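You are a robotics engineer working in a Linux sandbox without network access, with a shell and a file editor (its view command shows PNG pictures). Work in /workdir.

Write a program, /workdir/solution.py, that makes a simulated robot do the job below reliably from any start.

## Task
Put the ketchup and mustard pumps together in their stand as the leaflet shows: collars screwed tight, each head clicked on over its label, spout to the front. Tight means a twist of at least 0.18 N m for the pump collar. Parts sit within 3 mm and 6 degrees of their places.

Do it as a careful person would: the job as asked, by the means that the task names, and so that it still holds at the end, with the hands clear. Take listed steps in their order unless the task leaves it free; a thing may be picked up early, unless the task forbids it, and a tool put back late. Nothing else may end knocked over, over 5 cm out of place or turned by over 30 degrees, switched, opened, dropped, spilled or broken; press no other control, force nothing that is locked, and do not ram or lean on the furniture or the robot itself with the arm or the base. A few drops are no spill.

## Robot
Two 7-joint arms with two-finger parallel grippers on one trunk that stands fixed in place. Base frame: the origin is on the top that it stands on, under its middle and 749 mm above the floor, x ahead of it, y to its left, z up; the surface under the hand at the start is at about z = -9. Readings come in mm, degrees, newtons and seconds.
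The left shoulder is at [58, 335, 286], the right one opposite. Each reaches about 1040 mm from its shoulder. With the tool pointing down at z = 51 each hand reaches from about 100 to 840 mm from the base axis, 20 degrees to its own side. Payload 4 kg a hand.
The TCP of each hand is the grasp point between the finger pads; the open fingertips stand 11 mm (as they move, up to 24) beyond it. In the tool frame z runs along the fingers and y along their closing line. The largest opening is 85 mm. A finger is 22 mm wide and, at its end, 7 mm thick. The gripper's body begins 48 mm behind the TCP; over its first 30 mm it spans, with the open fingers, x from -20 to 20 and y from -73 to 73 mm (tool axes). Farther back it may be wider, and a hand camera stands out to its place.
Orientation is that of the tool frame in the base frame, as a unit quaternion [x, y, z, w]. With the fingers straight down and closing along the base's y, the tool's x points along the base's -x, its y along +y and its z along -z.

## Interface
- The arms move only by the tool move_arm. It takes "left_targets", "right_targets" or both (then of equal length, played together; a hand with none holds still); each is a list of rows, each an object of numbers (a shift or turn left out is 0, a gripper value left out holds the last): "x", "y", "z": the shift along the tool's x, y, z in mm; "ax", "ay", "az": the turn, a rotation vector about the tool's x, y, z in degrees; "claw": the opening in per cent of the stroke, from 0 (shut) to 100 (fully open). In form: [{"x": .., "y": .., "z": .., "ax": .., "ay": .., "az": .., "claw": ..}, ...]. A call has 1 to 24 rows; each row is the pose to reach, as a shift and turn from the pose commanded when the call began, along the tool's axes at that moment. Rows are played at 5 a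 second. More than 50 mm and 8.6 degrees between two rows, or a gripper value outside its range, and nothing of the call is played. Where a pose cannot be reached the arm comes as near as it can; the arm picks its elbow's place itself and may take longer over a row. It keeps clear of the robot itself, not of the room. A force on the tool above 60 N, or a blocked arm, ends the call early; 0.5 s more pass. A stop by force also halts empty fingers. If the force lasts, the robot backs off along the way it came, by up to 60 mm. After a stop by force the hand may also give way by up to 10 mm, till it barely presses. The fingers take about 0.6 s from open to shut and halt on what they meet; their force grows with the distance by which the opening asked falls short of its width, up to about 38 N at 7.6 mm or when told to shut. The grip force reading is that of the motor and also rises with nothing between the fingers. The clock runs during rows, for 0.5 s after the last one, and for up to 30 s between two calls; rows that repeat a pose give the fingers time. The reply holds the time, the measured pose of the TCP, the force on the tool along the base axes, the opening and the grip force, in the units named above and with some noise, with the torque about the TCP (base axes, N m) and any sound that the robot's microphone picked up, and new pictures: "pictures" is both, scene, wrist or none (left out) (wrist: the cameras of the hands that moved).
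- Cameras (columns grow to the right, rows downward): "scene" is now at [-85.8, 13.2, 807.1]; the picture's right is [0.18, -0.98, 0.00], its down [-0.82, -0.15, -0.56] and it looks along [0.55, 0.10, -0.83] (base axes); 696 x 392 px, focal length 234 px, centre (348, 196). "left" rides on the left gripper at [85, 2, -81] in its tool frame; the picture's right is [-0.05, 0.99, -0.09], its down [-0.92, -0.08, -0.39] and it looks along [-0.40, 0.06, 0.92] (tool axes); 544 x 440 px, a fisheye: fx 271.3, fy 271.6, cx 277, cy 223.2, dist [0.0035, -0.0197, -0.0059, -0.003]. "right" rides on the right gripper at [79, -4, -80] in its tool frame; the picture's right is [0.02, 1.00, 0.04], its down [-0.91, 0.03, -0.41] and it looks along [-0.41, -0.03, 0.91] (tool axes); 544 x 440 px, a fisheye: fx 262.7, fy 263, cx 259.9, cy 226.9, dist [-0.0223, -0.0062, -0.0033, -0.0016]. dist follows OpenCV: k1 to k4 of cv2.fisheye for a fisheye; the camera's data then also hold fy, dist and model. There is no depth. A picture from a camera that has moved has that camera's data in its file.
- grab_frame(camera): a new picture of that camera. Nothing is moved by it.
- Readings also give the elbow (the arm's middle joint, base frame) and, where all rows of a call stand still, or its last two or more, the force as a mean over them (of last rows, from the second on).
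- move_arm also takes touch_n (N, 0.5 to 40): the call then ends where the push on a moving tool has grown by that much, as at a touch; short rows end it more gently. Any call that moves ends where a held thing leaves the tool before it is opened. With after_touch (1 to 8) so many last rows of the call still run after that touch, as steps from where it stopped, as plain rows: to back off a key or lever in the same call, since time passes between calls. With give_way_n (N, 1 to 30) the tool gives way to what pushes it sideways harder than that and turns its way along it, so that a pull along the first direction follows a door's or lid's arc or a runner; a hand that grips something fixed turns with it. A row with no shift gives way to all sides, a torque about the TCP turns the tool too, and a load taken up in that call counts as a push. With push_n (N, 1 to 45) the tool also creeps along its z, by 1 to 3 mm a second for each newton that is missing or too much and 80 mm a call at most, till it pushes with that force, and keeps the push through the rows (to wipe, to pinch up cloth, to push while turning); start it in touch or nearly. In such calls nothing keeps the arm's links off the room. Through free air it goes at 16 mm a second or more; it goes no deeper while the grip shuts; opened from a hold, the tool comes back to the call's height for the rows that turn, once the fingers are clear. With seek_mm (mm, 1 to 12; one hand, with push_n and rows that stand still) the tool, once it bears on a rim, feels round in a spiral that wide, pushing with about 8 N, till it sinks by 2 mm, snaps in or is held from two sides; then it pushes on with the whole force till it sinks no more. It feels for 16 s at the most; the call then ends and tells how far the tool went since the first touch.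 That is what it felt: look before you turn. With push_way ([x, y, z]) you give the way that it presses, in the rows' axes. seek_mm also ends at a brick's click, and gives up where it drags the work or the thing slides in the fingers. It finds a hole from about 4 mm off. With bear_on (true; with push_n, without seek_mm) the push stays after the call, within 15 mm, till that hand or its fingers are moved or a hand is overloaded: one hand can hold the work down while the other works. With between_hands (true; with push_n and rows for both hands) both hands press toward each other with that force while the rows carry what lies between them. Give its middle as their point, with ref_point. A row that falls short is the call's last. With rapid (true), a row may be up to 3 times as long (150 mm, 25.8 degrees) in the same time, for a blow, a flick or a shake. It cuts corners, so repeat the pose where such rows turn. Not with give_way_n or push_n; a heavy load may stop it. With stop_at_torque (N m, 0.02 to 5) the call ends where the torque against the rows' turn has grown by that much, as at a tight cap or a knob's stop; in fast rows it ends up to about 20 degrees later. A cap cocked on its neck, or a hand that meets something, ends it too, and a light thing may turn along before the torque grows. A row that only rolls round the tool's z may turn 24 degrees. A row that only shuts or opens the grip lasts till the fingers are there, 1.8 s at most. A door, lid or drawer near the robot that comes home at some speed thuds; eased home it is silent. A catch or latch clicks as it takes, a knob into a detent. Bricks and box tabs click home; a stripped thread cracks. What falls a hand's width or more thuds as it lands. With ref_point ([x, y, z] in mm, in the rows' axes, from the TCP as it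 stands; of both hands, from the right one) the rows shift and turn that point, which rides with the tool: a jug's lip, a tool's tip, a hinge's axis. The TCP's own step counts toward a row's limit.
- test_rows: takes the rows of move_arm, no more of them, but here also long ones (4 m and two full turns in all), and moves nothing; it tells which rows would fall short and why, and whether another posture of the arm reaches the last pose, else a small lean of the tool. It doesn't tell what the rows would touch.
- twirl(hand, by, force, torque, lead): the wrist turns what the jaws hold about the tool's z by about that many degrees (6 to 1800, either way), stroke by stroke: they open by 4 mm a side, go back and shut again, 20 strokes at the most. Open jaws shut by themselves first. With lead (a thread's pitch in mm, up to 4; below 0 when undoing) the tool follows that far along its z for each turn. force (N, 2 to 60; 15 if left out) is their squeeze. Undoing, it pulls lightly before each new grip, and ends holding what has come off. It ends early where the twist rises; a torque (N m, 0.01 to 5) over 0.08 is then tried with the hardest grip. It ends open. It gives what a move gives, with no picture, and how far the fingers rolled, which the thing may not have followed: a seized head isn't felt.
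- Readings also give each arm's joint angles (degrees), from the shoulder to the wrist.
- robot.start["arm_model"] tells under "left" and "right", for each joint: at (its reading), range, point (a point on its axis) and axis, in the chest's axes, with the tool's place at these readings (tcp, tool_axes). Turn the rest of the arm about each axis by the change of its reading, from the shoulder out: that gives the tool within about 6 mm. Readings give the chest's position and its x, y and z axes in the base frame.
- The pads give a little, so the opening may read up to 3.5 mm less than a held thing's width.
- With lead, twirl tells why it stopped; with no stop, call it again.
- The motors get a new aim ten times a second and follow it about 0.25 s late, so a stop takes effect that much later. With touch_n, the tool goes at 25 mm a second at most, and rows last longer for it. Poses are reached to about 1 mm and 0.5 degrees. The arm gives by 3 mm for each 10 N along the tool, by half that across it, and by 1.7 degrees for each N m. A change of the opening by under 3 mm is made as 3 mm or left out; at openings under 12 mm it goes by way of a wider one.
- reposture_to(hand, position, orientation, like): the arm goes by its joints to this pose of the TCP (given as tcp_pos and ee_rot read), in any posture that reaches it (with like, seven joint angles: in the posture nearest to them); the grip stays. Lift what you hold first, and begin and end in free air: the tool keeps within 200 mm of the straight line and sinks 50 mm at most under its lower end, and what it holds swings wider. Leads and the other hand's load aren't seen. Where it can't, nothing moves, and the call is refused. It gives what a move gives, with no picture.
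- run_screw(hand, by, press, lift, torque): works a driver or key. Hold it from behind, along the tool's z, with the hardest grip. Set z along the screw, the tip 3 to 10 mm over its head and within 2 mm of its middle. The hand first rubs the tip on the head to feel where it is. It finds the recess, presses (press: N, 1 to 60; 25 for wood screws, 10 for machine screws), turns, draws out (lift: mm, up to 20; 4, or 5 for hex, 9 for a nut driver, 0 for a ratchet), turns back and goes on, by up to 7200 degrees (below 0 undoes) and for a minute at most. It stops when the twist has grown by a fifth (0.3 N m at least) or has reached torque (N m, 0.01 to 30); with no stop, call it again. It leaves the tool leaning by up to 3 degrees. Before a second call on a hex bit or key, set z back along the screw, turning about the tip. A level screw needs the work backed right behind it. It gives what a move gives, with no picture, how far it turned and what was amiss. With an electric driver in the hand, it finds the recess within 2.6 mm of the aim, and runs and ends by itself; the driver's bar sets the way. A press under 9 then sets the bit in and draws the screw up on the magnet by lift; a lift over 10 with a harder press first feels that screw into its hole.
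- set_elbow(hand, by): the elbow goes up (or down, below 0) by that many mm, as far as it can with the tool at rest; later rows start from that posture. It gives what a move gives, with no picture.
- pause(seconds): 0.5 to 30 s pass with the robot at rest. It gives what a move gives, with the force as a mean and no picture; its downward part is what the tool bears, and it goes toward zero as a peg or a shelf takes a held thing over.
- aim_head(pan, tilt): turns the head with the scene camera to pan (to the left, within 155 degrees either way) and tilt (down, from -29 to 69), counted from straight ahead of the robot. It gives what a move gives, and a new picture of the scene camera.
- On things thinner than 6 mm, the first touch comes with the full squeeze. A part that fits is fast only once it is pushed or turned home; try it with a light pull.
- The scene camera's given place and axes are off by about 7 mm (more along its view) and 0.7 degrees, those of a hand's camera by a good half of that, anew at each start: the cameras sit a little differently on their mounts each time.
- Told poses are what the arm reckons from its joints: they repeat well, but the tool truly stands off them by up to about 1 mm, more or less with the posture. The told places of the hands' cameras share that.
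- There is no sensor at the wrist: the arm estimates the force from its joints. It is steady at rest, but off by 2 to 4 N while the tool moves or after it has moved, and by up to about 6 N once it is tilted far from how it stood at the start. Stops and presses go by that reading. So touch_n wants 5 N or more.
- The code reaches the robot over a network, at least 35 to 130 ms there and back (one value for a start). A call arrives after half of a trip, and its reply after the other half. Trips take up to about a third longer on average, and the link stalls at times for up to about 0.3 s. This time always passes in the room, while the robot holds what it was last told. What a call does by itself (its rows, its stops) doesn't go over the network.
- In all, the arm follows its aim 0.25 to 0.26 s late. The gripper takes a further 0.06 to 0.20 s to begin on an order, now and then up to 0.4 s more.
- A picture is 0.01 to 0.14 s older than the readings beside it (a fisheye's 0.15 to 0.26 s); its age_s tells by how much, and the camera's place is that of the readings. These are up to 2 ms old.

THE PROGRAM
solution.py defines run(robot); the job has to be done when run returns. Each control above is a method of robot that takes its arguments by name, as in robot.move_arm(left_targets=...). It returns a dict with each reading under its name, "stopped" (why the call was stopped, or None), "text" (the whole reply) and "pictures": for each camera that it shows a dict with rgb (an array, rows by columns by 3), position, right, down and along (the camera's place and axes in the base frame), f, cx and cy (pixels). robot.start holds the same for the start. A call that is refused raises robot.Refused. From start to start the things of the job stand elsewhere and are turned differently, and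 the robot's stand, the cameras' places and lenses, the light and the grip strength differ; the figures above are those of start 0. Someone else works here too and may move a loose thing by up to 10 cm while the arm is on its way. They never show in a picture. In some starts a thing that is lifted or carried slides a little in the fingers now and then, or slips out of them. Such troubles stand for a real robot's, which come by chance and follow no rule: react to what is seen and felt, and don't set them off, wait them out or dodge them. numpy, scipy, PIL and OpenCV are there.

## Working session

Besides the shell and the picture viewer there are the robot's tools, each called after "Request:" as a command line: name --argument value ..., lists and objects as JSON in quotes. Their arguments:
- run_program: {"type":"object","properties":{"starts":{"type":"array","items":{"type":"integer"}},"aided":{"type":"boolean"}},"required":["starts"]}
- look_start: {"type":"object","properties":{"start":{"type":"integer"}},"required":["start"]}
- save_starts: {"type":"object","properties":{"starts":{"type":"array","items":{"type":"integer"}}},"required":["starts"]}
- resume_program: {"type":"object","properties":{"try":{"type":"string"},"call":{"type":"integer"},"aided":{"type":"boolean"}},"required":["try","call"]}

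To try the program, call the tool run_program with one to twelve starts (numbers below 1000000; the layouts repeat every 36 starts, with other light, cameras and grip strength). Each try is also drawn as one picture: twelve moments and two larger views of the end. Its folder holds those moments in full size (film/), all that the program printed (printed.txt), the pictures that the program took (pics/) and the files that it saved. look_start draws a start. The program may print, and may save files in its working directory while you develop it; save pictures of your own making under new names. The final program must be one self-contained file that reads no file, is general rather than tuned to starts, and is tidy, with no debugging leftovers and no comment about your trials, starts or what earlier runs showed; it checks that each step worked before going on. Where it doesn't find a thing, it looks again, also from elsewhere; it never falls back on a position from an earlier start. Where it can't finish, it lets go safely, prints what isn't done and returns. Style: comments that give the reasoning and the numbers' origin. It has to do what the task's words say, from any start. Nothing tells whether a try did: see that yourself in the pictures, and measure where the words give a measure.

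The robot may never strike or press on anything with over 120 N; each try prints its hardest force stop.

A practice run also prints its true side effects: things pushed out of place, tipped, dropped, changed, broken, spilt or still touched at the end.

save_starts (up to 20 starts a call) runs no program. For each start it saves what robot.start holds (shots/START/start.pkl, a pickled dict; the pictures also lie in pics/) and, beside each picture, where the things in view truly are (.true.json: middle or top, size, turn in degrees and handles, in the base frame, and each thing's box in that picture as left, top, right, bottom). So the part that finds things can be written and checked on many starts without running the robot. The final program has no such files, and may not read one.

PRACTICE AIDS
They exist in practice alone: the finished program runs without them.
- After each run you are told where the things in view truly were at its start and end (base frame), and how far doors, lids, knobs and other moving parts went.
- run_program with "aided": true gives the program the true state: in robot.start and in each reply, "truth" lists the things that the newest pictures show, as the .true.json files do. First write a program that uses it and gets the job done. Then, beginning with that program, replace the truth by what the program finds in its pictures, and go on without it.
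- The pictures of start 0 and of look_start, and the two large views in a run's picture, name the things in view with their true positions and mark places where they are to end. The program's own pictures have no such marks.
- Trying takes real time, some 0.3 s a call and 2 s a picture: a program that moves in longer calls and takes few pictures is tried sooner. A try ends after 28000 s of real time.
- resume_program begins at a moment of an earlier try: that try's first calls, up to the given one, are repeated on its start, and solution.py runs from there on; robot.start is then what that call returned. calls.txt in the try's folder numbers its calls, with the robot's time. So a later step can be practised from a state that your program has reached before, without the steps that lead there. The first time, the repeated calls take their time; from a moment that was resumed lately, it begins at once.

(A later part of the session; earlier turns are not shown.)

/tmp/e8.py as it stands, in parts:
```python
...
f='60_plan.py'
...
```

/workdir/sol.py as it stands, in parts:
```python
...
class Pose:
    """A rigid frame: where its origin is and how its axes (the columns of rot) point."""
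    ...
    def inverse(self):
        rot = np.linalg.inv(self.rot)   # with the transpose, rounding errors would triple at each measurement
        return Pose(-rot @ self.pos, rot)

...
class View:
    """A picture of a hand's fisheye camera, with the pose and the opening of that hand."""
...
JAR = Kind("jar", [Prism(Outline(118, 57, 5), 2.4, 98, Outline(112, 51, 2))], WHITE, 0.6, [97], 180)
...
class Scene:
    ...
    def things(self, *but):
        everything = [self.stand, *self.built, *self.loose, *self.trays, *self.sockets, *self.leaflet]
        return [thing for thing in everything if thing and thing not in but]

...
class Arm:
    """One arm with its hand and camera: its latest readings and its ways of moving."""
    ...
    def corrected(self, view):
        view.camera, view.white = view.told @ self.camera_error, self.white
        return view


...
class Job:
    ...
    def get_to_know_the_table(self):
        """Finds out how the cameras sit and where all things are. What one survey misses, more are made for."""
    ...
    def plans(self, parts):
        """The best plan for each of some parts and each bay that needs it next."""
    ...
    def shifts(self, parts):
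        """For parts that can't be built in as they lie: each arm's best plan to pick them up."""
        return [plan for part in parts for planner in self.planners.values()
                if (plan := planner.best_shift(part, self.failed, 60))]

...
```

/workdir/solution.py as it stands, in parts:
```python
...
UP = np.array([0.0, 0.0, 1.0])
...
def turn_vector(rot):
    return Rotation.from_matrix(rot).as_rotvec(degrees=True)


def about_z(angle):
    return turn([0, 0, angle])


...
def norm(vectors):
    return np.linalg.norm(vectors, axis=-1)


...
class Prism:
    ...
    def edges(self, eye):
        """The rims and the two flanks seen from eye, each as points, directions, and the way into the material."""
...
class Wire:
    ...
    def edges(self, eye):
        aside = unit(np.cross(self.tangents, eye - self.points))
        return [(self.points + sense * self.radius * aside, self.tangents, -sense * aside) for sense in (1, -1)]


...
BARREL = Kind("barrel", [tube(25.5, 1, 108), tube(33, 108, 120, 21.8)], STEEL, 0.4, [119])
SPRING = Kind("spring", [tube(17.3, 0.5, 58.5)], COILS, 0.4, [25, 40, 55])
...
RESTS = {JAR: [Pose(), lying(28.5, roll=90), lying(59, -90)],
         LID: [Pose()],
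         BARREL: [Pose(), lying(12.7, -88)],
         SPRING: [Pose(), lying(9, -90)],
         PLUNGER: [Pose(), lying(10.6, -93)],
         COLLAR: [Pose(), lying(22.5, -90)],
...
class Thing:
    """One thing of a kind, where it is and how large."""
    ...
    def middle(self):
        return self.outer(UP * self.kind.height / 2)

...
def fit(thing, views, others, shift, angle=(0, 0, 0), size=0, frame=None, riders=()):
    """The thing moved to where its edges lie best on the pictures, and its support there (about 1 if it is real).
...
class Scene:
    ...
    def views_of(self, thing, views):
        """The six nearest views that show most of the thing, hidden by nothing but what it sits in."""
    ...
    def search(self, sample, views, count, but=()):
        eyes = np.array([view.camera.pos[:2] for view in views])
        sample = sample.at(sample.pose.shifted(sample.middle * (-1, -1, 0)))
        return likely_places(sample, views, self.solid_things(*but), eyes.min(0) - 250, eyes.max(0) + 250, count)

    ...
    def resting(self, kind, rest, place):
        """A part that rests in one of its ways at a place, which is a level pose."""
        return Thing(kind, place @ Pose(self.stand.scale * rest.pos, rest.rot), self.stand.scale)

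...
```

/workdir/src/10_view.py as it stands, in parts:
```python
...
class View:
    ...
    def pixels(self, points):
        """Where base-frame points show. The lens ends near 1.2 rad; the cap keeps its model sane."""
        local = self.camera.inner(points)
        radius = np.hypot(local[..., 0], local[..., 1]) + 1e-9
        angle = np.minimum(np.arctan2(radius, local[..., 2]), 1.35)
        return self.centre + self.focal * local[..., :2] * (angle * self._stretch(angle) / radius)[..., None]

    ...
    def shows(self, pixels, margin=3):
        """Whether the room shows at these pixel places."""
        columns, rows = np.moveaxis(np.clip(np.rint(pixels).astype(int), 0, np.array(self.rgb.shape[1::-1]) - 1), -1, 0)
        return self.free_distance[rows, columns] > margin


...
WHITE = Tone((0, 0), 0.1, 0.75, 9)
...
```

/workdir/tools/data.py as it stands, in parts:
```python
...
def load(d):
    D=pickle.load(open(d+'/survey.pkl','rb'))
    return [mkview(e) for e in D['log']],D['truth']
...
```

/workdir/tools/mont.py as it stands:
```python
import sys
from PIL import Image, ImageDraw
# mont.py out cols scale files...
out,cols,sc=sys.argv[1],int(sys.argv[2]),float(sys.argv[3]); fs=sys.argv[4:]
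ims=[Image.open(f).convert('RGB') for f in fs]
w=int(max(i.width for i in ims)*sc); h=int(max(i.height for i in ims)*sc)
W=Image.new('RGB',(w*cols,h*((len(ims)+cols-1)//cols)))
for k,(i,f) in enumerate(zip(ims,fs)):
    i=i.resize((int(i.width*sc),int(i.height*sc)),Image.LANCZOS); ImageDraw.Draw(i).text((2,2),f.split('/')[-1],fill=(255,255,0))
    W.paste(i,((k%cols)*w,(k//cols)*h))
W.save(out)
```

View /tmp/m.png

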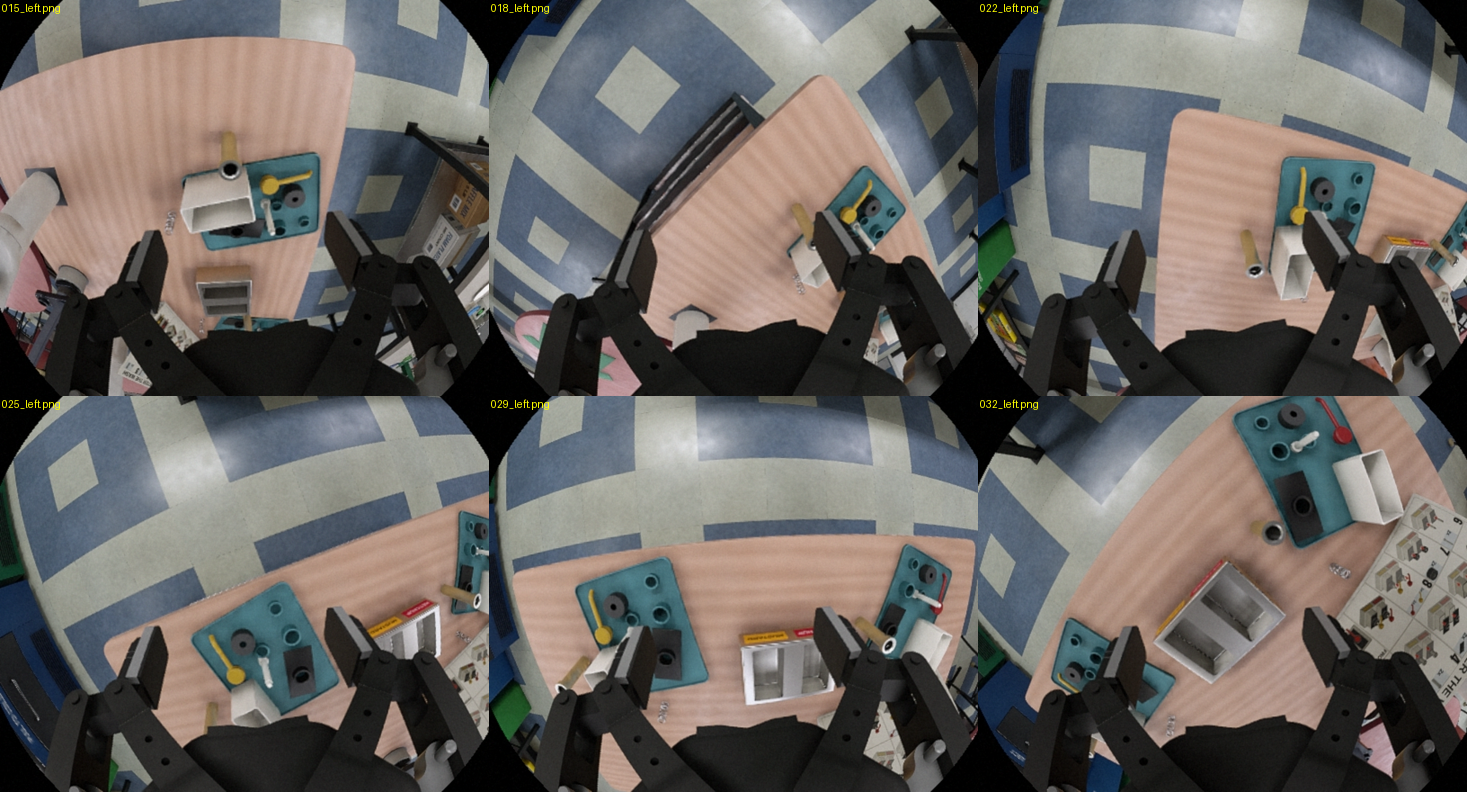

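```bash
cd /workdir && sed -n 1,190p src/40_scene.py
```

```text
# ---------------------------------------------------------------- what is known about the table

# Grades of support. A real thing has 0.7 to 1.2, a look-alike under 0.55, an empty place about 0.15.
CLEARLY_THERE, CREDIBLE, STILL_THERE, GONE = 0.85, 0.62, 0.5, 0.3
CLEARLY_BETTER = 0.12
SEATED = 4.5    # mm; the cameras judge heights to 2, and a part that hangs on a rim stands 6 too high or more

MAST = Thing(Kind("mast", [tube(124, -20, 900)]), Pose(), 1)    # of the robot's head, with some room round it


class Scene:
    """The stand, the loose parts, the parts that are built in, and what else is in the way."""

    def __init__(self):
        self.stand = None
        self.pumps = {}     # for each kind of head: the parts built in over its label so far
        self.bays = {}      # for each kind of head: its bay's outline in the stand
        self.loose, self.trays, self.sockets, self.leaflet = [], [], [], []

    @property
    def floor(self):
        return self.stand.pose.pos[2]

    @property
    def built(self):
        return [part for parts in self.pumps.values() for part in parts]

    def things(self, *but):
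        everything = [self.stand, *self.built, *self.loose, *self.trays, *self.sockets, *self.leaflet]
        return [thing for thing in everything if thing and thing not in but]

    def solid_things(self, *but):
        """The things in which no other part can stand."""
        return self.things(*self.trays, *self.sockets, *but)

    def missing(self, kind):
        return PARTS[kind] - sum(thing.kind is kind for thing in self.things())

    def seat(self, kind, bay):
        """Where a part belongs, if all were true to the drawing."""
        return Pose(self.stand.outer(lifted(self.bays[bay].at, STEP_OF[kind].home)), self.stand.pose.rot)

    def next_kinds(self):
        """For the bays that the leaflet's present step isn't done for: the kind of part that they need."""
        done = min(map(len, self.pumps.values()))
        return {bay: bay if step.kinds is HEADS else step.kinds[0]
                for bay, pump in self.pumps.items() if len(pump) == done for step in STEPS[done:done + 1]}

    def views_of(self, thing, views):
        """The six nearest views that show most of the thing, hidden by nothing but what it sits in."""
        others = [other for other in self.things(thing) if other.distance(thing.skin).min() > 3]

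        def is_clear(view):
            shown = view.shows(view.pixels(thing.edges(view.camera.pos, others)[0]))
            return shown.sum() > 0.6 * len(thing.edges(view.camera.pos, [])[0])

        near = [view for view in views if norm(view.camera.pos - thing.middle) < 600]   # beyond, a pixel is over 2 mm
        near.sort(key=lambda view: norm(view.camera.pos - thing.middle))
        return list(itertools.islice(filter(is_clear, near), 6))

    def credible(self, guesses, views, rivals, rise=2.0, size=0, askew=0, least=CREDIBLE):
        """Those guesses that hold up in two views or more and stand in no rival, fitted, the best first."""
        known, fits, found = self.things(), [], []
        for guess in guesses:
            showing = self.views_of(guess, views)
            if len(showing) >= 2:
                level = fit(guess, showing, known, (2, 2, rise), 3 * guess.turning, size)
                fits.append(level)
                if askew and level[1] < CLEARLY_THERE:  # it may rest on a rim or another part
                    tilted = fit(guess.at(guess.pose.shifted(4 * UP)), showing, known, (3, 3, 4), (askew, askew, 4))[0]
                    tilted, support = fit(tilted, showing, known, (1, 1, 2), (askew / 2, askew / 2, 1))
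                    fits.append((tilted, support - CLEARLY_BETTER))
        note("credible", guesses and guesses[0].kind.name, [(t.middle.round(), round(t.pose.tilt), round(s, 2)) for t, s in fits if s > .5])  # DEBUG
        for thing, support in sorted(fits, key=lambda pair: pair[0].fallen * CLEARLY_BETTER / 2 - pair[1]):
            apart = (other.distance(thing.skin).min() > -2 and norm(other.middle - thing.middle) > 15
                     for other in rivals + found)
            if support > least and all(apart):
                found.append(thing)
        return found

    def search(self, sample, views, count, but=()):
        eyes = np.array([view.camera.pos[:2] for view in views])
        sample = sample.at(sample.pose.shifted(sample.middle * (-1, -1, 0)))
        return likely_places(sample, views, self.solid_things(*but), eyes.min(0) - 250, eyes.max(0) + 250, count)

    def find_stand(self, views):
        """The stand gives the table's height (to begin with, that of the robot's own foot) and the things' size."""
        for stand in self.credible(self.search(Thing(STAND, Pose(-5 * UP), 1), views, 4), views, [], rise=4, size=3):
            stand = fit(stand, self.views_of(stand, views), [], (1, 1, 2), (0, 0, 1), 1)[0]
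            if self.read_labels(stand, views):
                return True
        return False

    def read_labels(self, stand, views):
        """Takes the stand over, with x to its front, if one long face clearly has a yellow and a red label."""
        label = np.stack(np.meshgrid(71, np.linspace(-36, 36, 13), np.linspace(16, 44, 6)), -1)[:, 0]
        readings = []
        for half_turn, bays in itertools.product((0, 180), (BAYS, BAYS[::-1])):
            turned = stand.at(stand.pose @ Pose(rot=about_z(half_turn)))
            facing = [view for view in views if turned.inner(view.camera.pos)[0] > 130]
            matches = []
            for head, bay in zip(HEADS, bays):
                pixels = [view.pixels(turned.outer(label + lifted(bay.at, 0))) for view in facing]
                matches.append(max([0] + [(head.tone(view.colours(spots)) * view.shows(spots)).mean()
                                          for view, spots in zip(facing, pixels)]))
            readings.append((np.prod(matches), turned, dict(zip(HEADS, bays))))
        second, best = sorted(readings, key=lambda reading: reading[0])[-2:]
        note("labels", [round(r[0], 3) for r in readings], stand.scale)  # DEBUG
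        if best[0] > 2 * second[0] + 0.03:
            _, self.stand, self.bays = best
            self.pumps = {head: [] for head in HEADS}
        return self.stand is not None

    def find_leaflet(self, points):
        """The leaflet is the one large sloping face with print on it. It is kept as a flight of steps that holds it."""
        points = points[(points[:, 2] > self.floor + 25) & (points[:, 2] < self.floor + 280)]
        dice, face = np.random.default_rng(0), points[:0]
        for a, b, c in points[dice.integers(len(points), size=(300, 3))] if len(points) else []:
            normal = unit(np.cross(b - a, c - a))
            on_it = points[(abs((points - a) @ normal) < 3) & (norm(points - (a + b + c) / 3) < 260)]
            if 0.25 < abs(normal[2]) < 0.7 and len(on_it) > len(face):
                face = on_it
        if len(face) < 30:
            return
        normal = np.linalg.svd(face - face.mean(0), full_matrices=False)[2][2]
        normal *= np.sign(normal[2])
        slope = norm(normal[:2]) / normal[2]
        frame = Pose(face.mean(0), about_z(heading(normal))).at_height(self.floor)
        left, right = np.percentile(frame.inner(face)[:, 1], [99, 1])
        foot = frame @ Pose([(face[:, 2].mean() - self.floor) / slope, (left + right) / 2, 0])
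        # It is up to 420 wide, 195 deep and 270 tall, with 25 blank at each side.
        # What wasn't seen of it may lie at either end.
        width = 420 + max(370 - (left - right), 0)
        steps = [Prism(Outline(200 - z / slope, width, at=(-95 - z / slope / 2, 0)), z, z + 30)
                 for z in range(0, 270, 30)]
        self.leaflet = [Thing(Kind("leaflet", steps), foot, 1)]

    def resting(self, kind, rest, place):
        """A part that rests in one of its ways at a place, which is a level pose."""
        return Thing(kind, place @ Pose(self.stand.scale * rest.pos, rest.rot), self.stand.scale)

    def find_parts(self, views, last_resort):
        """Looks for every part that isn't accounted for: first for all that stand level, then for any others.

        As a last resort, the best of the faint matches will do; the hand looks closer before it grips.
        """
        place = Pose((self.floor + TRAY_FLOOR / 2) * UP)
        passes = [(0, CREDIBLE), (10, CREDIBLE)] + [(0, STILL_THERE)] * last_resort
        for (askew, least), kind in itertools.product(passes, PARTS):
            if self.missing(kind):
                # A head looks much the same whichever way it lies, so all its ways are tried at once.
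                rests = RESTS[kind] if askew or kind in HEADS else RESTS[kind][:1]
                count = 10 if kind.radius < 15 else 5   # thin things have more look-alikes
                guesses = [guess for rest in rests
                           for guess in self.search(self.resting(kind, rest, place), views, count)]
                rise = 2 if len(rests) == 1 else 4
                found = self.credible(guesses, views, self.solid_things(), rise, askew=askew, least=least)
                self.loose += found[:self.missing(kind)]

    def find_trays(self, views):
        """Rims and sockets are in the fingers' way. A filled socket is hard to spot, so each part's foot is tried."""
        tray = self.resting(TRAY, Pose(), Pose(self.floor * UP))
        self.trays += self.credible(self.search(tray, views, 3), views, self.trays, rise=1)
        for guest, kind in SOCKETS.items():
            sample = self.resting(kind, Pose(TRAY_FLOOR * UP), tray.pose)
            filled = [sample.at(sample.pose.shifted(part.pose.pos * (1, 1, 0)))
                      for part in self.loose if part.kind is guest]
            self.sockets += self.credible(self.search(sample, views, 8) + filled, views, self.sockets, rise=1)

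    def free_places(self):
        """Up to eight level places with much room round them.

        Between the things and the robot's mast there is surely table, but its edge may be right behind them.
        So that counts as 55 mm nearer, which is half the longest part.
        """
        things = [MAST, *self.things()]
        corners = np.vstack([thing.pose.pos if thing in self.leaflet else thing.skin for thing in things])[:, :2]
        hull = cv2.convexHull(corners.astype(np.float32))
        spots = list(itertools.product(*map(np.arange, corners.min(0), corners.max(0), (15, 15))))
        grid = np.array([(*xy, self.floor) for xy in spots])
        inside = [cv2.pointPolygonTest(hull, xy, True) - 55 for xy in spots]
        room = np.min([inside] + [thing.distance(grid + 8 * UP) for thing in things], 0)
        places = []
        while len(places) < 8 and room.max() > 25:
            spot = grid[room.argmax()]
            on_tray = any(tray.is_under(spot) for tray in self.trays)
            places.append(spot + TRAY_FLOOR * on_tray * UP)
            room[norm(grid - spot) < 90] = 0
        return places
```

```bash
cd /workdir && cat tools/replay.py; cat tools/refind.py | head -30; grep -n "class View" -A32 src/10_view.py; cat src/35_find.py
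```

```text
from data import *
import os,re
class Run:
    def __init__(s,d):
        s.d='/workdir/runs/'+d; s.L=pickle.load(open(s.d+'/log.pkl','rb'))
        s.pics=[(n,k,r) for n,name,k,r in s.L['calls'] if r.get('pictures')]
        fs=sorted([f for f in os.listdir(s.d+'/pics') if f.endswith('.png') and not f.startswith('000')],key=lambda f:int(f.split('_')[0]))
        s.files=dict(zip([p[0] for p in s.pics],fs[-len(s.pics):])); s.by={n:r for n,name,k,r in s.L['calls']}
        s.sc=next(f[5] for f in s.L['fits']) if s.L.get('fits') else 1; s.ns=[p[0] for p in s.pics]
    def view(s,n):
        r=s.by[n]; side=list(r['pictures'])[0]; p=dict(r['pictures'][side]); p['rgb']=cv2.imread(s.d+'/pics/'+s.files[n])[...,::-1]
        v=View(side,p,Pose(r[side+'_tcp_pos'],Rotation.from_quat(r[side+'_ee_rot']).as_matrix()),r[side+'_width'])
        a=s.L['arms'][side]; v.camera=v.told@Pose(a[0],a[1]); v.white=a[2]; return v
    def things(s,n):
        return [Thing(KINDS[kindof(k['name'])],tpose(k,s.sc),s.sc) for k in s.by[n]['truth'] if 'centre' in k and kindof(k['name']) in KINDS]
    def fits(s,n): return [(f[2],Thing(KINDS[f[1]],Pose(f[3],f[4]),f[5])) for f in s.L['fits'] if f[0]==n]
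# refind.py kind run:lo-hi ... : Scene.find_parts for one kind with the rest known from truth
import sys; sys.path.insert(0,'/workdir/tools')
from replay import *
from multiprocessing import Pool
cv2.setNumThreads(1)
def one(a):
    d,_,rg=a.partition(':'); R=Run(d); lo,hi=map(int,(rg or '0-0').split('-')); ns=[n for n in R.ns if lo<=n<=hi] if rg else R.ns[:26]
    V=[R.view(n) for n in ns]; tt=list({(k['name'],tuple(np.round(np.array(k['centre'])/3))):k for n in ns for k in R.by[n]['truth'] if 'centre' in k}.values())
    S=Scene(); T=[Thing(KINDS[kindof(k['name'])],tpose(k,R.sc),R.sc) for k in tt if kindof(k['name']) in KINDS and k['tilt']<8]
    S.stand=next((t for t in T if t.kind is STAND),None) or next(t for n in R.ns for t in R.things(n) if t.kind is STAND); S.loose=[t for t in T if t.kind is not STAND]; n0=len(S.loose)
    for t in tt:
        if 'leaflet' in t['name']:
            F=Pose(t['centre'],about_z(t['yaw']-90)).at_height(S.floor); S.find_leaflet(F.outer([(t['size'][1]/2-z/2,y,z) for y in np.linspace(-175,175,20) for z in range(30,200,20)]))
    kind=next(k for n,k in KINDS.items() if sys.argv[1] in n); true=[k for k in tt if kindof(k['name'])==kind.name and k['tilt']>=8 and k['centre'][2]<35]
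    S.missing=lambda k:int(k is kind and len(S.loose)==n0); t0=time.time(); S.find_parts(V)
    return f"{a} {len(V)}v true {[(k['centre'],k['tilt']) for k in true[:1]]} found {[(p.middle.round(1).tolist(),round(p.pose.tilt),round(float(S.support(p,V)),2)) for p in S.loose[n0:]]} {time.time()-t0:.0f}s"
with Pool(2) as p:
    for o in p.imap(one,sys.argv[2:]): print(o,flush=True)
6:class View:
7-    """A picture of a hand's fisheye camera, with the pose and the opening of that hand."""
8-
9-    def __init__(self, side, picture, tool, opening):
10-        self.side, self.tool, self.opening = side, tool, opening
11-        self.rgb = np.ascontiguousarray(picture["rgb"], np.uint8)
12-        axes = np.array([picture["right"], picture["down"], picture["along"]], float).T
13-        self.told = Pose(picture["position"], Rotation.from_matrix(axes).as_matrix())
14-        self.camera, self.white = self.told, None
15-        self.focal = np.array([picture["f"], picture["fy"]], float)
16-        # The told centre counts from the picture's corner, OpenCV from the first pixel's middle.
17-        self.centre = np.array([picture["cx"], picture["cy"]], float) - 0.5
18-        self.dist = np.array(picture["dist"], float)
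19-
20-    def _stretch(self, angle):
21-        k, a2 = self.dist, angle * angle
22-        return 1 + a2 * (k[0] + a2 * (k[1] + a2 * (k[2] + a2 * k[3])))
23-
24-    def pixels(self, points):
25-        """Where base-frame points show. The lens ends near 1.2 rad; the cap keeps its model sane."""
26-        local = self.camera.inner(points)
27-        radius = np.hypot(local[..., 0], local[..., 1]) + 1e-9
28-        angle = np.minimum(np.arctan2(radius, local[..., 2]), 1.35)
29-        return self.centre + self.focal * local[..., :2] * (angle * self._stretch(angle) / radius)[..., None]
30-
31-    def rays(self, pixels):
32-        """Unit lines of sight through pixels, in the camera's axes."""
33-        flat = (pixels - self.centre) / self.focal
34-        angle = radius = norm(flat)
35-        for _ in range(8):
36-            angle = np.minimum(radius / self._stretch(angle), 1.35)
37-        return np.concatenate([unit(flat) * np.sin(angle)[..., None], np.cos(angle)[..., None]], -1)
38-
# ---------------------------------------------------------------- finding things

def edge_field(picture):
    """Edge strength (0 to 1) times the cosine and the sine of twice the edge's angle, so that stray edges cancel."""
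    rows, columns = (cv2.Sobel(picture, -1, *order, scale=1 / 8).reshape(*picture.shape[:2], -1)
                     for order in ((0, 1), (1, 0)))
    rr, cc, rc = (np.einsum("ijk,ijk->ij", a, b) for a, b in ((rows, rows), (columns, columns), (rows, columns)))
    return np.stack([rr - cc, 2 * rc]) / (rr + cc + 0.035 ** 2)


def unexplained(view, things):
    """The pixels of a view that show the room but none of the given things."""
    mask = (view.free_distance > 4).astype(np.uint8)
    for thing in things:
        for solid in thing.kind.solids:
            pixels = view.pixels(thing.outer(solid.rims))
            cv2.fillConvexPoly(mask, cv2.convexHull(np.rint(pixels).astype(np.int32)), 0)
    return cv2.erode(mask, np.ones((5, 5), np.uint8))


def merged_level(views, masks, grid, z, tone):
    """All views laid onto the level z. Only what truly is at that height agrees in tone and edges."""
    total, weight = np.zeros((3,) + grid.shape[:2], np.float32), np.full(grid.shape[:2], 0.15, np.float32)
    for view, mask in zip(views, masks):
        near = [np.flatnonzero(abs(line - middle) < 440)
                for line, middle in zip((grid[:, 0, 0], grid[0, :, 1]), view.camera.pos)]
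        if min(map(len, near)) > 3:
            window = np.s_[near[0][0]:near[0][-1], near[1][0]:near[1][-1]]
            points = lifted(grid[window], z)
            pixels = view.pixels(points).astype(np.float32)
            colours = view.colours(pixels)
            steepness = unit(view.camera.pos - points)[..., 2] ** 3     # steep views are sharper and less hidden
            share = cv2.remap(mask, pixels, None, cv2.INTER_NEAREST) * steepness.astype(np.float32)
            total[(..., *window)] += share * np.concatenate([tone(colours)[None], edge_field(colours)])
            weight[window] += share
    return total / weight


def section_kernels(thing, z, step):
    """What merged_level should show round a thing at the origin: its tone within, not without, and its edges."""
    count = int((norm(thing.skin[:, :2]).max() + 8) / step)
    line = (np.arange(-count, count + 1, 0.5) - 0.25) * step
    inside = thing.distance(lifted(np.stack(np.meshgrid(line, line, indexing="ij"), -1), z)) < 0
    inside = cv2.resize(inside.astype(np.float32), None, fx=0.5, fy=0.5, interpolation=cv2.INTER_AREA)
    filled = ndimage.binary_fill_holes(inside > 0)
    band = ndimage.binary_dilation(filled, iterations=4) & ~ndimage.binary_dilation(filled)
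    blob, edges = inside / inside.sum() - band / band.sum(), edge_field(0.05 * inside)
    if thing.ribbed:
        edges = np.multiply.outer(about_z(2 * heading(thing.pose.rot[:, 2]))[:2, 0], blob)
    return np.concatenate([blob[None], edges / np.hypot(*edges).sum()]).astype(np.float32)


def likely_places(sample, views, known, low, high, count):
    """Copies of the sample, which stands at the origin, at the places and turns that the views speak for most."""
    kind, step = sample.kind, 2.0 if sample.kind.radius < 50 else 3.0
    grid = np.stack(np.meshgrid(*(np.arange(a, b, step) for a, b in zip(low, high)), indexing="ij"), -1)
    masks = [unexplained(view, known) for view in views]
    heights = [sample.outer(UP * cut)[2] for cut in kind.cuts]
    if sample.fallen:   # a round thing shows its outline at its middle, a box at its top
        heights = [sample.skin[:, 2].max() - 1 if kind is JAR else sample.middle[2]]
    levels = [merged_level(views, masks, grid, z, kind.tone) for z in heights]
    turned = [sample.at(Pose(rot=about_z(yaw)) @ sample.pose)
              for yaw in range(0, 360 if sample.fallen else kind.symmetry or 1, 6)]
    best, which = np.zeros(grid.shape[:2], np.float32), np.zeros(grid.shape[:2], int)
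    for number, thing in enumerate(turned):
        tone, *edges = np.mean([[cv2.filter2D(field, -1, kernel)
                                 for field, kernel in zip(level, section_kernels(thing, z, step))]
                                for level, z in zip(levels, heights)], 0)
        score = np.maximum(tone + 0.15, 0) * (sum(edges) + 0.03)
        which[score > best] = number
        best = np.maximum(best, score)
    found = []
    likely_places.map = best.copy()  # DEBUG
    while len(found) < count and best.max() > 0:
        cell = np.unravel_index(best.argmax(), best.shape)
        thing = turned[which[cell]]
        found.append(thing.at(thing.pose.shifted(lifted(grid[cell], 0))))
        found[-1].score = best[cell]  # DEBUG
        best[norm(grid - grid[cell]) < 8 + kind.radius / 2] = 0
    return found
```

Request:
save_starts --starts '[5874,6207]'

```text
shots/5874: start.pkl, pics/000_scene.true.json, pics/000_right.true.json, pics/000_left.true.json
shots/6207: start.pkl, pics/000_scene.true.json, pics/000_right.true.json, pics/000_left.true.json
```

```bash
cd /workdir && cat > tools/plain.py <<'EOF'
# rebuilds the Job's first survey from the pictures of a run without a log
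import sys,os,json,pickle; sys.path.insert(0,'/workdir')
import sol; from sol import *
np.set_printoptions(precision=1,suppress=True,linewidth=200)
class Plain:
    Refused=KeyError
    def __init__(s,d):
        s.d='/workdir/runs/'+d+'/pics/'; s.start=pickle.load(open('/workdir/shots/%s/start.pkl'%d.split('start')[1],'rb'))
        s.files=sorted([f[:-4] for f in os.listdir(s.d) if f.endswith('.png') and not f.startswith('000')],key=lambda f:int(f.split('_')[0]))
        s.job=Job(s); s.arms={a.side:a for a in s.job.arms}
        s.mount={k:a.tool.inverse()@View(k,s.start['pictures'][k],a.tool,85).told for k,a in s.arms.items()}
    def view(s,f,opening=85):
        side=f.split('_')[1]; p=json.load(open(s.d+f+'.json')); p['rgb']=cv2.imread(s.d+f+'.png')[...,::-1]
        v=View(side,p,Pose(),opening); v.tool=v.told@s.mount[side].inverse(); return s.arms[side].corrected(v)
    def know(s):
        it=iter(s.files); s.views=[]
        def survey(shift):
            V=[s.view(next(it)) for _ in range(26)]; s.views+=V; print('survey',shift); return V
        s.job.survey=survey; Arm.rest=lambda a:None; s.job.get_to_know_the_table(); return s.job
EOF
cat > /tmp/a.py <<'EOF'
import sys; sys.path.insert(0,'/workdir/tools')
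from plain import *
R=Plain('050_start5874'); print(R.files[24:36]); J=R.know(); S=J.scene
for t in S.things(): print(t.kind.name,t.middle,round(t.pose.yaw),round(t.pose.tilt), t.kind.prisms[0].outline.__dict__ if t in S.leaflet else '')
for p in S.loose:
    if p.kind is JAR: print(p.middle,[(round(q.cost,1),q.arm.side,q.bay.name) for q in J.plans([p])],[(round(q.cost,1),q.arm.side) for q in J.shifts([p])])
pickle.dump([(t.kind.name,t.pose.pos,t.pose.rot,t.scale) for t in S.things()],open('/tmp/s5874.pkl','wb'))
EOF
time python3 /tmp/a.py 2>&1 | cut -c1-220 | head -50
```

```text
['101_right', '105_right', '115_left', '118_left', '122_left', '125_left', '128_left', '132_left', '135_left', '138_left', '142_left', '145_left']
survey 0
survey 8
survey -4
stand [486.3   6.3  27.9] 4 0 
jar [ 496.3 -343.5   49.7] 163 0 
lid [ 539.  -231.8   15.5] 160 0 
lid [506.  242.1  15. ] 175 0 
collar [ 667.1 -329.1   15.4] 0 0 
collar [612.5 327.8  14.7] 0 0 
barrel [ 558.  -152.1   57.3] 0 0 
mustard head [557.2 359.9  21.4] 14 2 
ketchup head [ 587.5 -380.4   21.1] -15 2 
plunger [ 619.8 -298.1   49. ] 0 0 
plunger [560.3 303.7  48.9] 0 0 
spring [ 407.3 -215.9   28.5] 0 0 
spring [ 194.4 -642.2   28.6] 0 0 
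barrel [694.6 290.1   4.9] 105 89 
tray [ 579.6 -312.2    4.1] 164 0 
tray [545.5 291.1   3.2] 14 0 
tray socket [596.5 241.4  15.8] 0 0 
tray socket [ 631.8 -262.9   15.4] 0 0 
tray socket [582.  300.2  10.3] 0 0 
tray socket [ 615.3 -321.8   10. ] 0 0 
tray socket [653.4 255.5  10.8] 0 0 
tray socket [ 687.6 -279.4   11.9] 0 0 
leaflet [ 350.9 -286.7  134.8] 14 0 {'radius': 0.3, 'half': array([100. , 219.3]), 'at': array([-95.,   0.]), 'corners': array([[   5. ,  219. ],
       [   5. ,  219.1],
       [   5. ,  219.1],
       [   5. ,  219.1],
       [   5. ,  219.1],
       [   5. ,  219.2],
       [   5. ,  219.2],
       [   4.9,  219.2],
       [   4.9,  219.2],
       [   4.9,  219.3],
       [   4.9,  219.3],
       [   4.9,  219.3],
       [   4.8,  219.3],
       [   4.8,  219.3],
       [   4.8,  219.3],
       [   4.8,  219.3],
       [   4.7,  219.3],
       [   4.7,  219.3],
       [-194.7,  219.3],
       [-194.7,  219.3],
       [-194.8,  219.3],
       [-194.8,  219.3],
       [-194.8,  219.3],
       [-194.8,  219.3],
real	2m16.381s
user	2m49.386s
sys	0m1.641s
```

```bash
cd /workdir && cmp solution.py solution_050.py && echo final_in_place
cat > /tmp/b.py <<'EOF'
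import sys; sys.path.insert(0,'/workdir/tools')
from plain import *
R=Plain('050_start5874'); J=R.know(); S=J.scene; V=R.views
pickle.dump({a.side:(a.camera_error.pos,a.camera_error.rot,a.white) for a in J.arms},open('/tmp/cam5874.pkl','wb'))
print('focal',V[0].focal,V[13].focal,'centre',V[0].centre,'mount',R.mount['left'].pos,R.mount['left'].rot[:,2].round(2).tolist(),[(a.camera_error.pos,turn_vector(a.camera_error.rot)) for a in J.arms])
sc=S.stand.scale
for kind,xy,z,yaw in((JAR,(466,346),4,15),(BARREL,(481,438),0,0),(SPRING,(371,268),0,0)):
    t=Thing(kind,Pose((*xy,S.floor+z),about_z(yaw)),sc)
    for n in (26,78):
        c=S.views_of(t,V[:n]); print(kind.name,n,'clear',[V.index(v) for v in c],'support',c and round(fit(t,c,S.things(),(2,2,2),(0,0,3))[1],2))
    print('   shown share',[(i,round(float(v.shows(v.pixels(t.edges(v.camera.pos,[])[0])).mean()),2),int(norm(v.camera.pos-t.middle))) for i,v in enumerate(V[:13])])
    print('   guesses',[g.middle.round().tolist() for g in S.search(S.resting(kind,RESTS[kind][0],Pose((S.floor+2)*UP)),V[:26],5)])
EOF
python3 /tmp/b.py 2>&1 | cut -c1-330 | head -30; sed -n 38,90p src/10_view.py; P=runs/050_start5874/pics; python3 tools/mont.py /tmp/m.png 4 0.65 $(ls $P/0[1-9]?_left.png | tail -7)
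```

```text
final_in_place
survey 0
survey 8
survey -4
focal [276.1 276.4] [270.  270.3] centre [278.4 220.3] mount [ 76.   -3.3 -81.4] [-0.49, 0.05, 0.87] [(array([ 2.5,  2.7, -7.5]), array([-0.1, -0.3, -0. ])), (array([-0.2,  4. , 12.8]), array([-0.3,  0.2,  0.2]))]
jar 26 clear [10, 12, 9, 11, 0, 18] support 0.79
jar 78 clear [38, 35, 36, 10, 12, 62] support 0.8
   shown share [(0, 1.0, 427), (1, 0.49, 525), (2, 0.83, 491), (3, 0.54, 499), (4, 0.19, 510), (5, 0.06, 606), (6, 1.0, 509), (7, 1.0, 547), (8, 1.0, 469), (9, 1.0, 367), (10, 1.0, 360), (11, 1.0, 389), (12, 0.9, 361)]
   guesses [[53.0, -91.0, 48.0], [932.0, -445.0, 48.0], [5.0, 236.0, 48.0], [185.0, -802.0, 48.0], [644.0, -829.0, 48.0]]
barrel 26 clear [0, 10, 9, 11, 2, 1] support 0.82
barrel 78 clear [36, 52, 38, 35, 0, 10] support 0.86
   shown share [(0, 1.0, 374), (1, 0.78, 456), (2, 1.0, 443), (3, 0.44, 504), (4, 0.72, 542), (5, 0.0, 671), (6, 1.0, 577), (7, 1.0, 609), (8, 1.0, 527), (9, 1.0, 395), (10, 1.0, 376), (11, 1.0, 419), (12, 0.0, 384)]
   guesses [[655.0, -773.0, 59.0], [959.0, -291.0, 59.0], [613.0, -823.0, 59.0], [981.0, -599.0, 59.0], [659.0, -821.0, 59.0]]
spring 26 clear [9, 12, 10, 8, 11, 6] support 0.85
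spring 78 clear [9, 61, 35, 64, 12, 38] support 0.83
   shown share [(0, 1.0, 503), (1, 1.0, 616), (2, 1.0, 596), (3, 0.18, 578), (4, 1.0, 561), (5, 0.84, 600), (6, 1.0, 467), (7, 1.0, 480), (8, 1.0, 426), (9, 1.0, 381), (10, 1.0, 403), (11, 1.0, 438), (12, 1.0, 394)]
   guesses [[999.0, -303.0, 30.0], [255.0, -683.0, 30.0], [765.0, -869.0, 30.0], [755.0, -739.0, 30.0], [649.0, -827.0, 30.0]]

    def colours(self, pixels):
        """Colours at a two-dimensional array of pixel places; a well lit white thing gives about 1."""
        return cv2.remap(self.rgb, pixels.astype(np.float32), None, cv2.INTER_CUBIC) / self.white

    def ribs(self, pixels, stride):
        """In place of the colours: how much they waver within a stride (in pixels), both ahead and behind."""
        colours = np.array([self.colours(pixels + share * stride) for share in np.linspace(-1, 1, 15)])
        wavering = abs(np.diff(colours, axis=0))
        return np.minimum(wavering[:7].sum(0), wavering[7:].sum(0))

    def free_distance(self):
        """For each pixel, how far it is from the hand, the lens's circle and the picture's border."""
        rows, columns = np.indices(self.rgb.shape[:2])
        radius = norm((np.stack([columns, rows], -1) - self.centre) / self.focal)
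        mask = (radius < LENS_ANGLE * self._stretch(LENS_ANGLE)).astype(np.uint8)
        mask[[0, -1]] = mask[:, [0, -1]] = 0
        for piece in hand_pieces(round(self.opening))[:PIECES_IN_SIGHT]:
            cv2.fillConvexPoly(mask, cv2.convexHull(np.rint(self.pixels(self.tool.outer(piece))).astype(np.int32)), 0)
        return cv2.distanceTransform(mask, cv2.DIST_L2, 3)

    def shows(self, pixels, margin=3):
        """Whether the room shows at these pixel places."""
        columns, rows = np.moveaxis(np.clip(np.rint(pixels).astype(int), 0, np.array(self.rgb.shape[1::-1]) - 1), -1, 0)
        return self.free_distance[rows, columns] > margin


def ramp(value, none, full):
    return np.clip((value - none) / (full - none), 0, 1)


class Tone:
    """A family of colours: a hue (red over green, green over blue), its play, and a range of brightness."""

    def __init__(self, hue, play, darkest, brightest):
        self.hue, self.play, self.darkest, self.brightest = hue, play, darkest, brightest

    def __call__(self, colours):
        """How well colours belong to the family, from 0 to 1."""
        red, green, blue = np.moveaxis(colours, -1, 0)
        level = np.maximum(np.maximum(red, green), blue)
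        off = ((red - green) / (level + 0.1) - self.hue[0]) ** 2 + ((green - blue) / (level + 0.1) - self.hue[1]) ** 2
        return (np.exp(-off / (2 * self.play ** 2))
                * ramp(level, self.darkest - 0.2, self.darkest) * ramp(level, self.brightest + 0.2, self.brightest))


WHITE = Tone((0, 0), 0.1, 0.75, 9)
STEEL = Tone((0.02, 0.02), 0.1, 0.5, 9)
COILS = Tone((0.03, 0.06), 0.12, 0.5, 9)    # steel with the table showing through
DARK = Tone((0, 0), 0.12, 0, 0.5)
TEAL = Tone((-0.26, -0.07), 0.13, 0.2, 9)
YELLOW = Tone((0.11, 0.49), 0.2, 0.5, 9)    # paler than the plastic is, since gloss and overexposure wash it out
```

View /tmp/m.png

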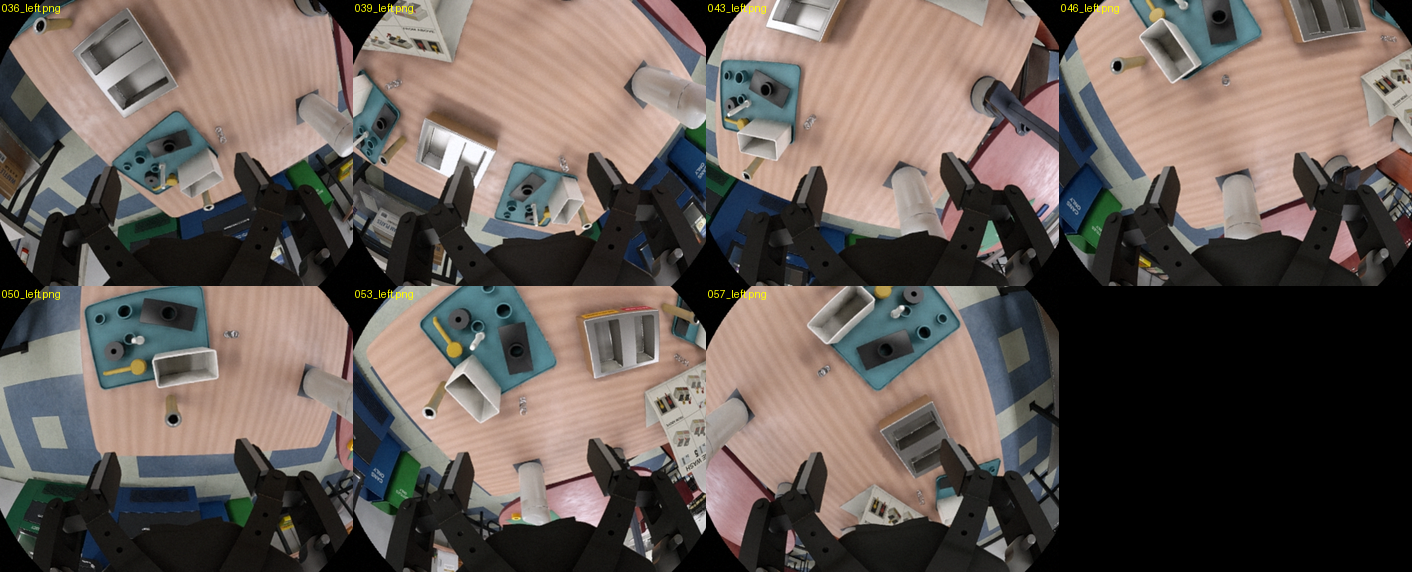

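```bash
cd /workdir && sed -n 90,125p src/10_view.py; cat > /tmp/c.py <<'EOF'
import sys; sys.path.insert(0,'/workdir/tools')
from plain import *
R=Plain('050_start5874'); C=pickle.load(open('/tmp/cam5874.pkl','rb'))
for k,a in R.arms.items(): a.camera_error,a.white=Pose(*C[k][:2]),C[k][2]; print(k,'white',a.white)
out=[]
for f in ('050_left','053_left',R.files[23],R.files[24]):
    v=R.view(f); c=v.rgb/v.white; out.append(np.vstack([np.clip(c*200,0,255),np.repeat(WHITE(c)[...,None]*255,3,2)]))
v=R.view('050_left'); print('table',v.rgb[130:150,370:420].mean((0,1)),'jar rim/wall',np.percentile(v.rgb[100:150,245:330].reshape(-1,3),90,axis=0))
cv2.imwrite('/tmp/m.png',cv2.resize(np.hstack(out).astype(np.uint8)[...,::-1],None,fx=.65,fy=.65))
EOF
python3 /tmp/c.py
```

```text
YELLOW = Tone((0.11, 0.49), 0.2, 0.5, 9)    # paler than the plastic is, since gloss and overexposure wash it out
RED = Tone((0.54, 0.02), 0.2, 0.4, 9)       # likewise
left white [202.9 170.5 155.1]
right white [206.5 177.5 164.8]
table [175.7 143.6 128.1] jar rim/wall [184. 179. 174.]
```

View /tmp/m.png

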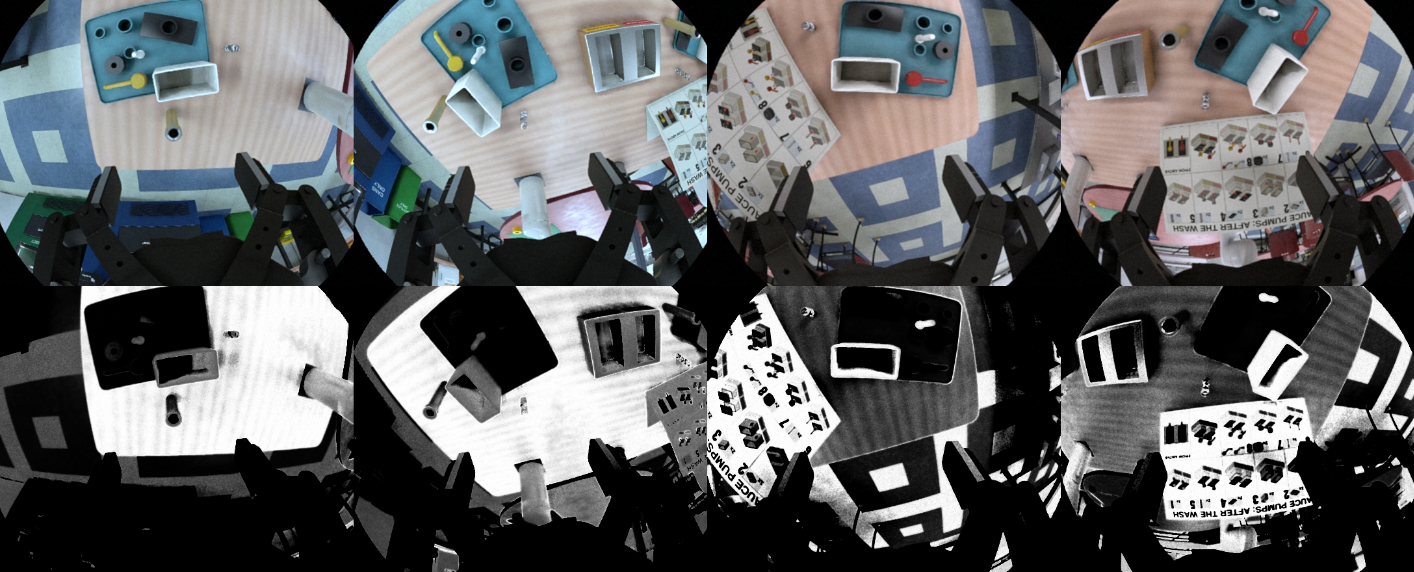

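```bash
cd /workdir; grep -n "def white_of" -A22 src/*.py | cut -d- -f3- ; cat tools/data.py | head -30; ls -d runs/*/log.pkl | wc -l; nproc
```

```text
src/15_calib.py:85:def white_of(views):
    """What a camera makes of white: the cast of its brighter greys, at the level that 5 % of all pixels pass."""
    colours = np.vstack([view.rgb[view.free_distance > 3][::7] for view in views]).astype(float) + 0.5
    cast = np.ones(3)
    for _ in range(4):
        low, high = (colours / cast).min(1), (colours / cast).max(1)
        grey = (low > 0.78 * high) & (colours.max(1) < 245)
        grey &= low >= np.median(low[grey])
        cast = np.median(colours[grey] / colours[grey].mean(1, keepdims=True), 0)
    return (cast * np.percentile((colours / cast).min(1), 95)).astype(np.float32)
import sys,pickle,glob,time; sys.path.insert(0,'/workdir')
import sol; from sol import *
np.set_printoptions(suppress=True,precision=2,linewidth=200)
def mkview(e): return View(e['side'],e['pic'],Pose(e['pos'],e['rot']),e['w'])
def load(d):
    D=pickle.load(open(d+'/survey.pkl','rb'))
    return [mkview(e) for e in D['log']],D['truth']
def save(ims,cols,f='/workdir/m.png'):
    h=max(i.shape[0] for i in ims); w=max(i.shape[1] for i in ims)
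    W=np.zeros((h*((len(ims)+cols-1)//cols),w*cols,3),np.uint8)
    for k,i in enumerate(ims):
        if i.ndim==2: i=np.dstack([i]*3)
        W[k//cols*h:k//cols*h+i.shape[0],k%cols*w:k%cols*w+i.shape[1]]=np.clip(i,0,255)
    cv2.imwrite(f,W[...,::-1])
def kindof(n):
    for k in ('jar','lid','barrel','spring','plunger','collar','stand','leaflet','tray'):
        if n.endswith(k): return k
    return 'ketchup head' if 'ketchup' in n else 'mustard head'
def loadc(d,close=False):
    import os
    D=pickle.load(open(d+'/survey.pkl','rb'))
    C=pickle.load(open('/workdir/calibs.pkl','rb'))
    v=[mkview(e) for e in D['log']]
    if d not in C:
        C[d]={s:(p.pos,p.rot) for s,p in calibrate(v,*matched_rays(v)).items()}; pickle.dump(C,open('/workdir/calibs.pkl','wb'))
    if close: v+=[mkview(e) for e in D.get('close',[]) if 'other' not in e]
    for w in v: w.camera=w.told@Pose(*C[d][w.side])
    t=D['truth']
    S={'jar':(57,118,98),'stand':(196,143,59),'tray':(216,275,29),'barrel':(33,33,120)}
    a=np.array([(k['size'],S[kindof(k['name'])]) for k in t if kindof(k['name']) in S]); sc=(a[:,0]*a[:,1]).sum()/(a[:,1]**2).sum()
109
2
```

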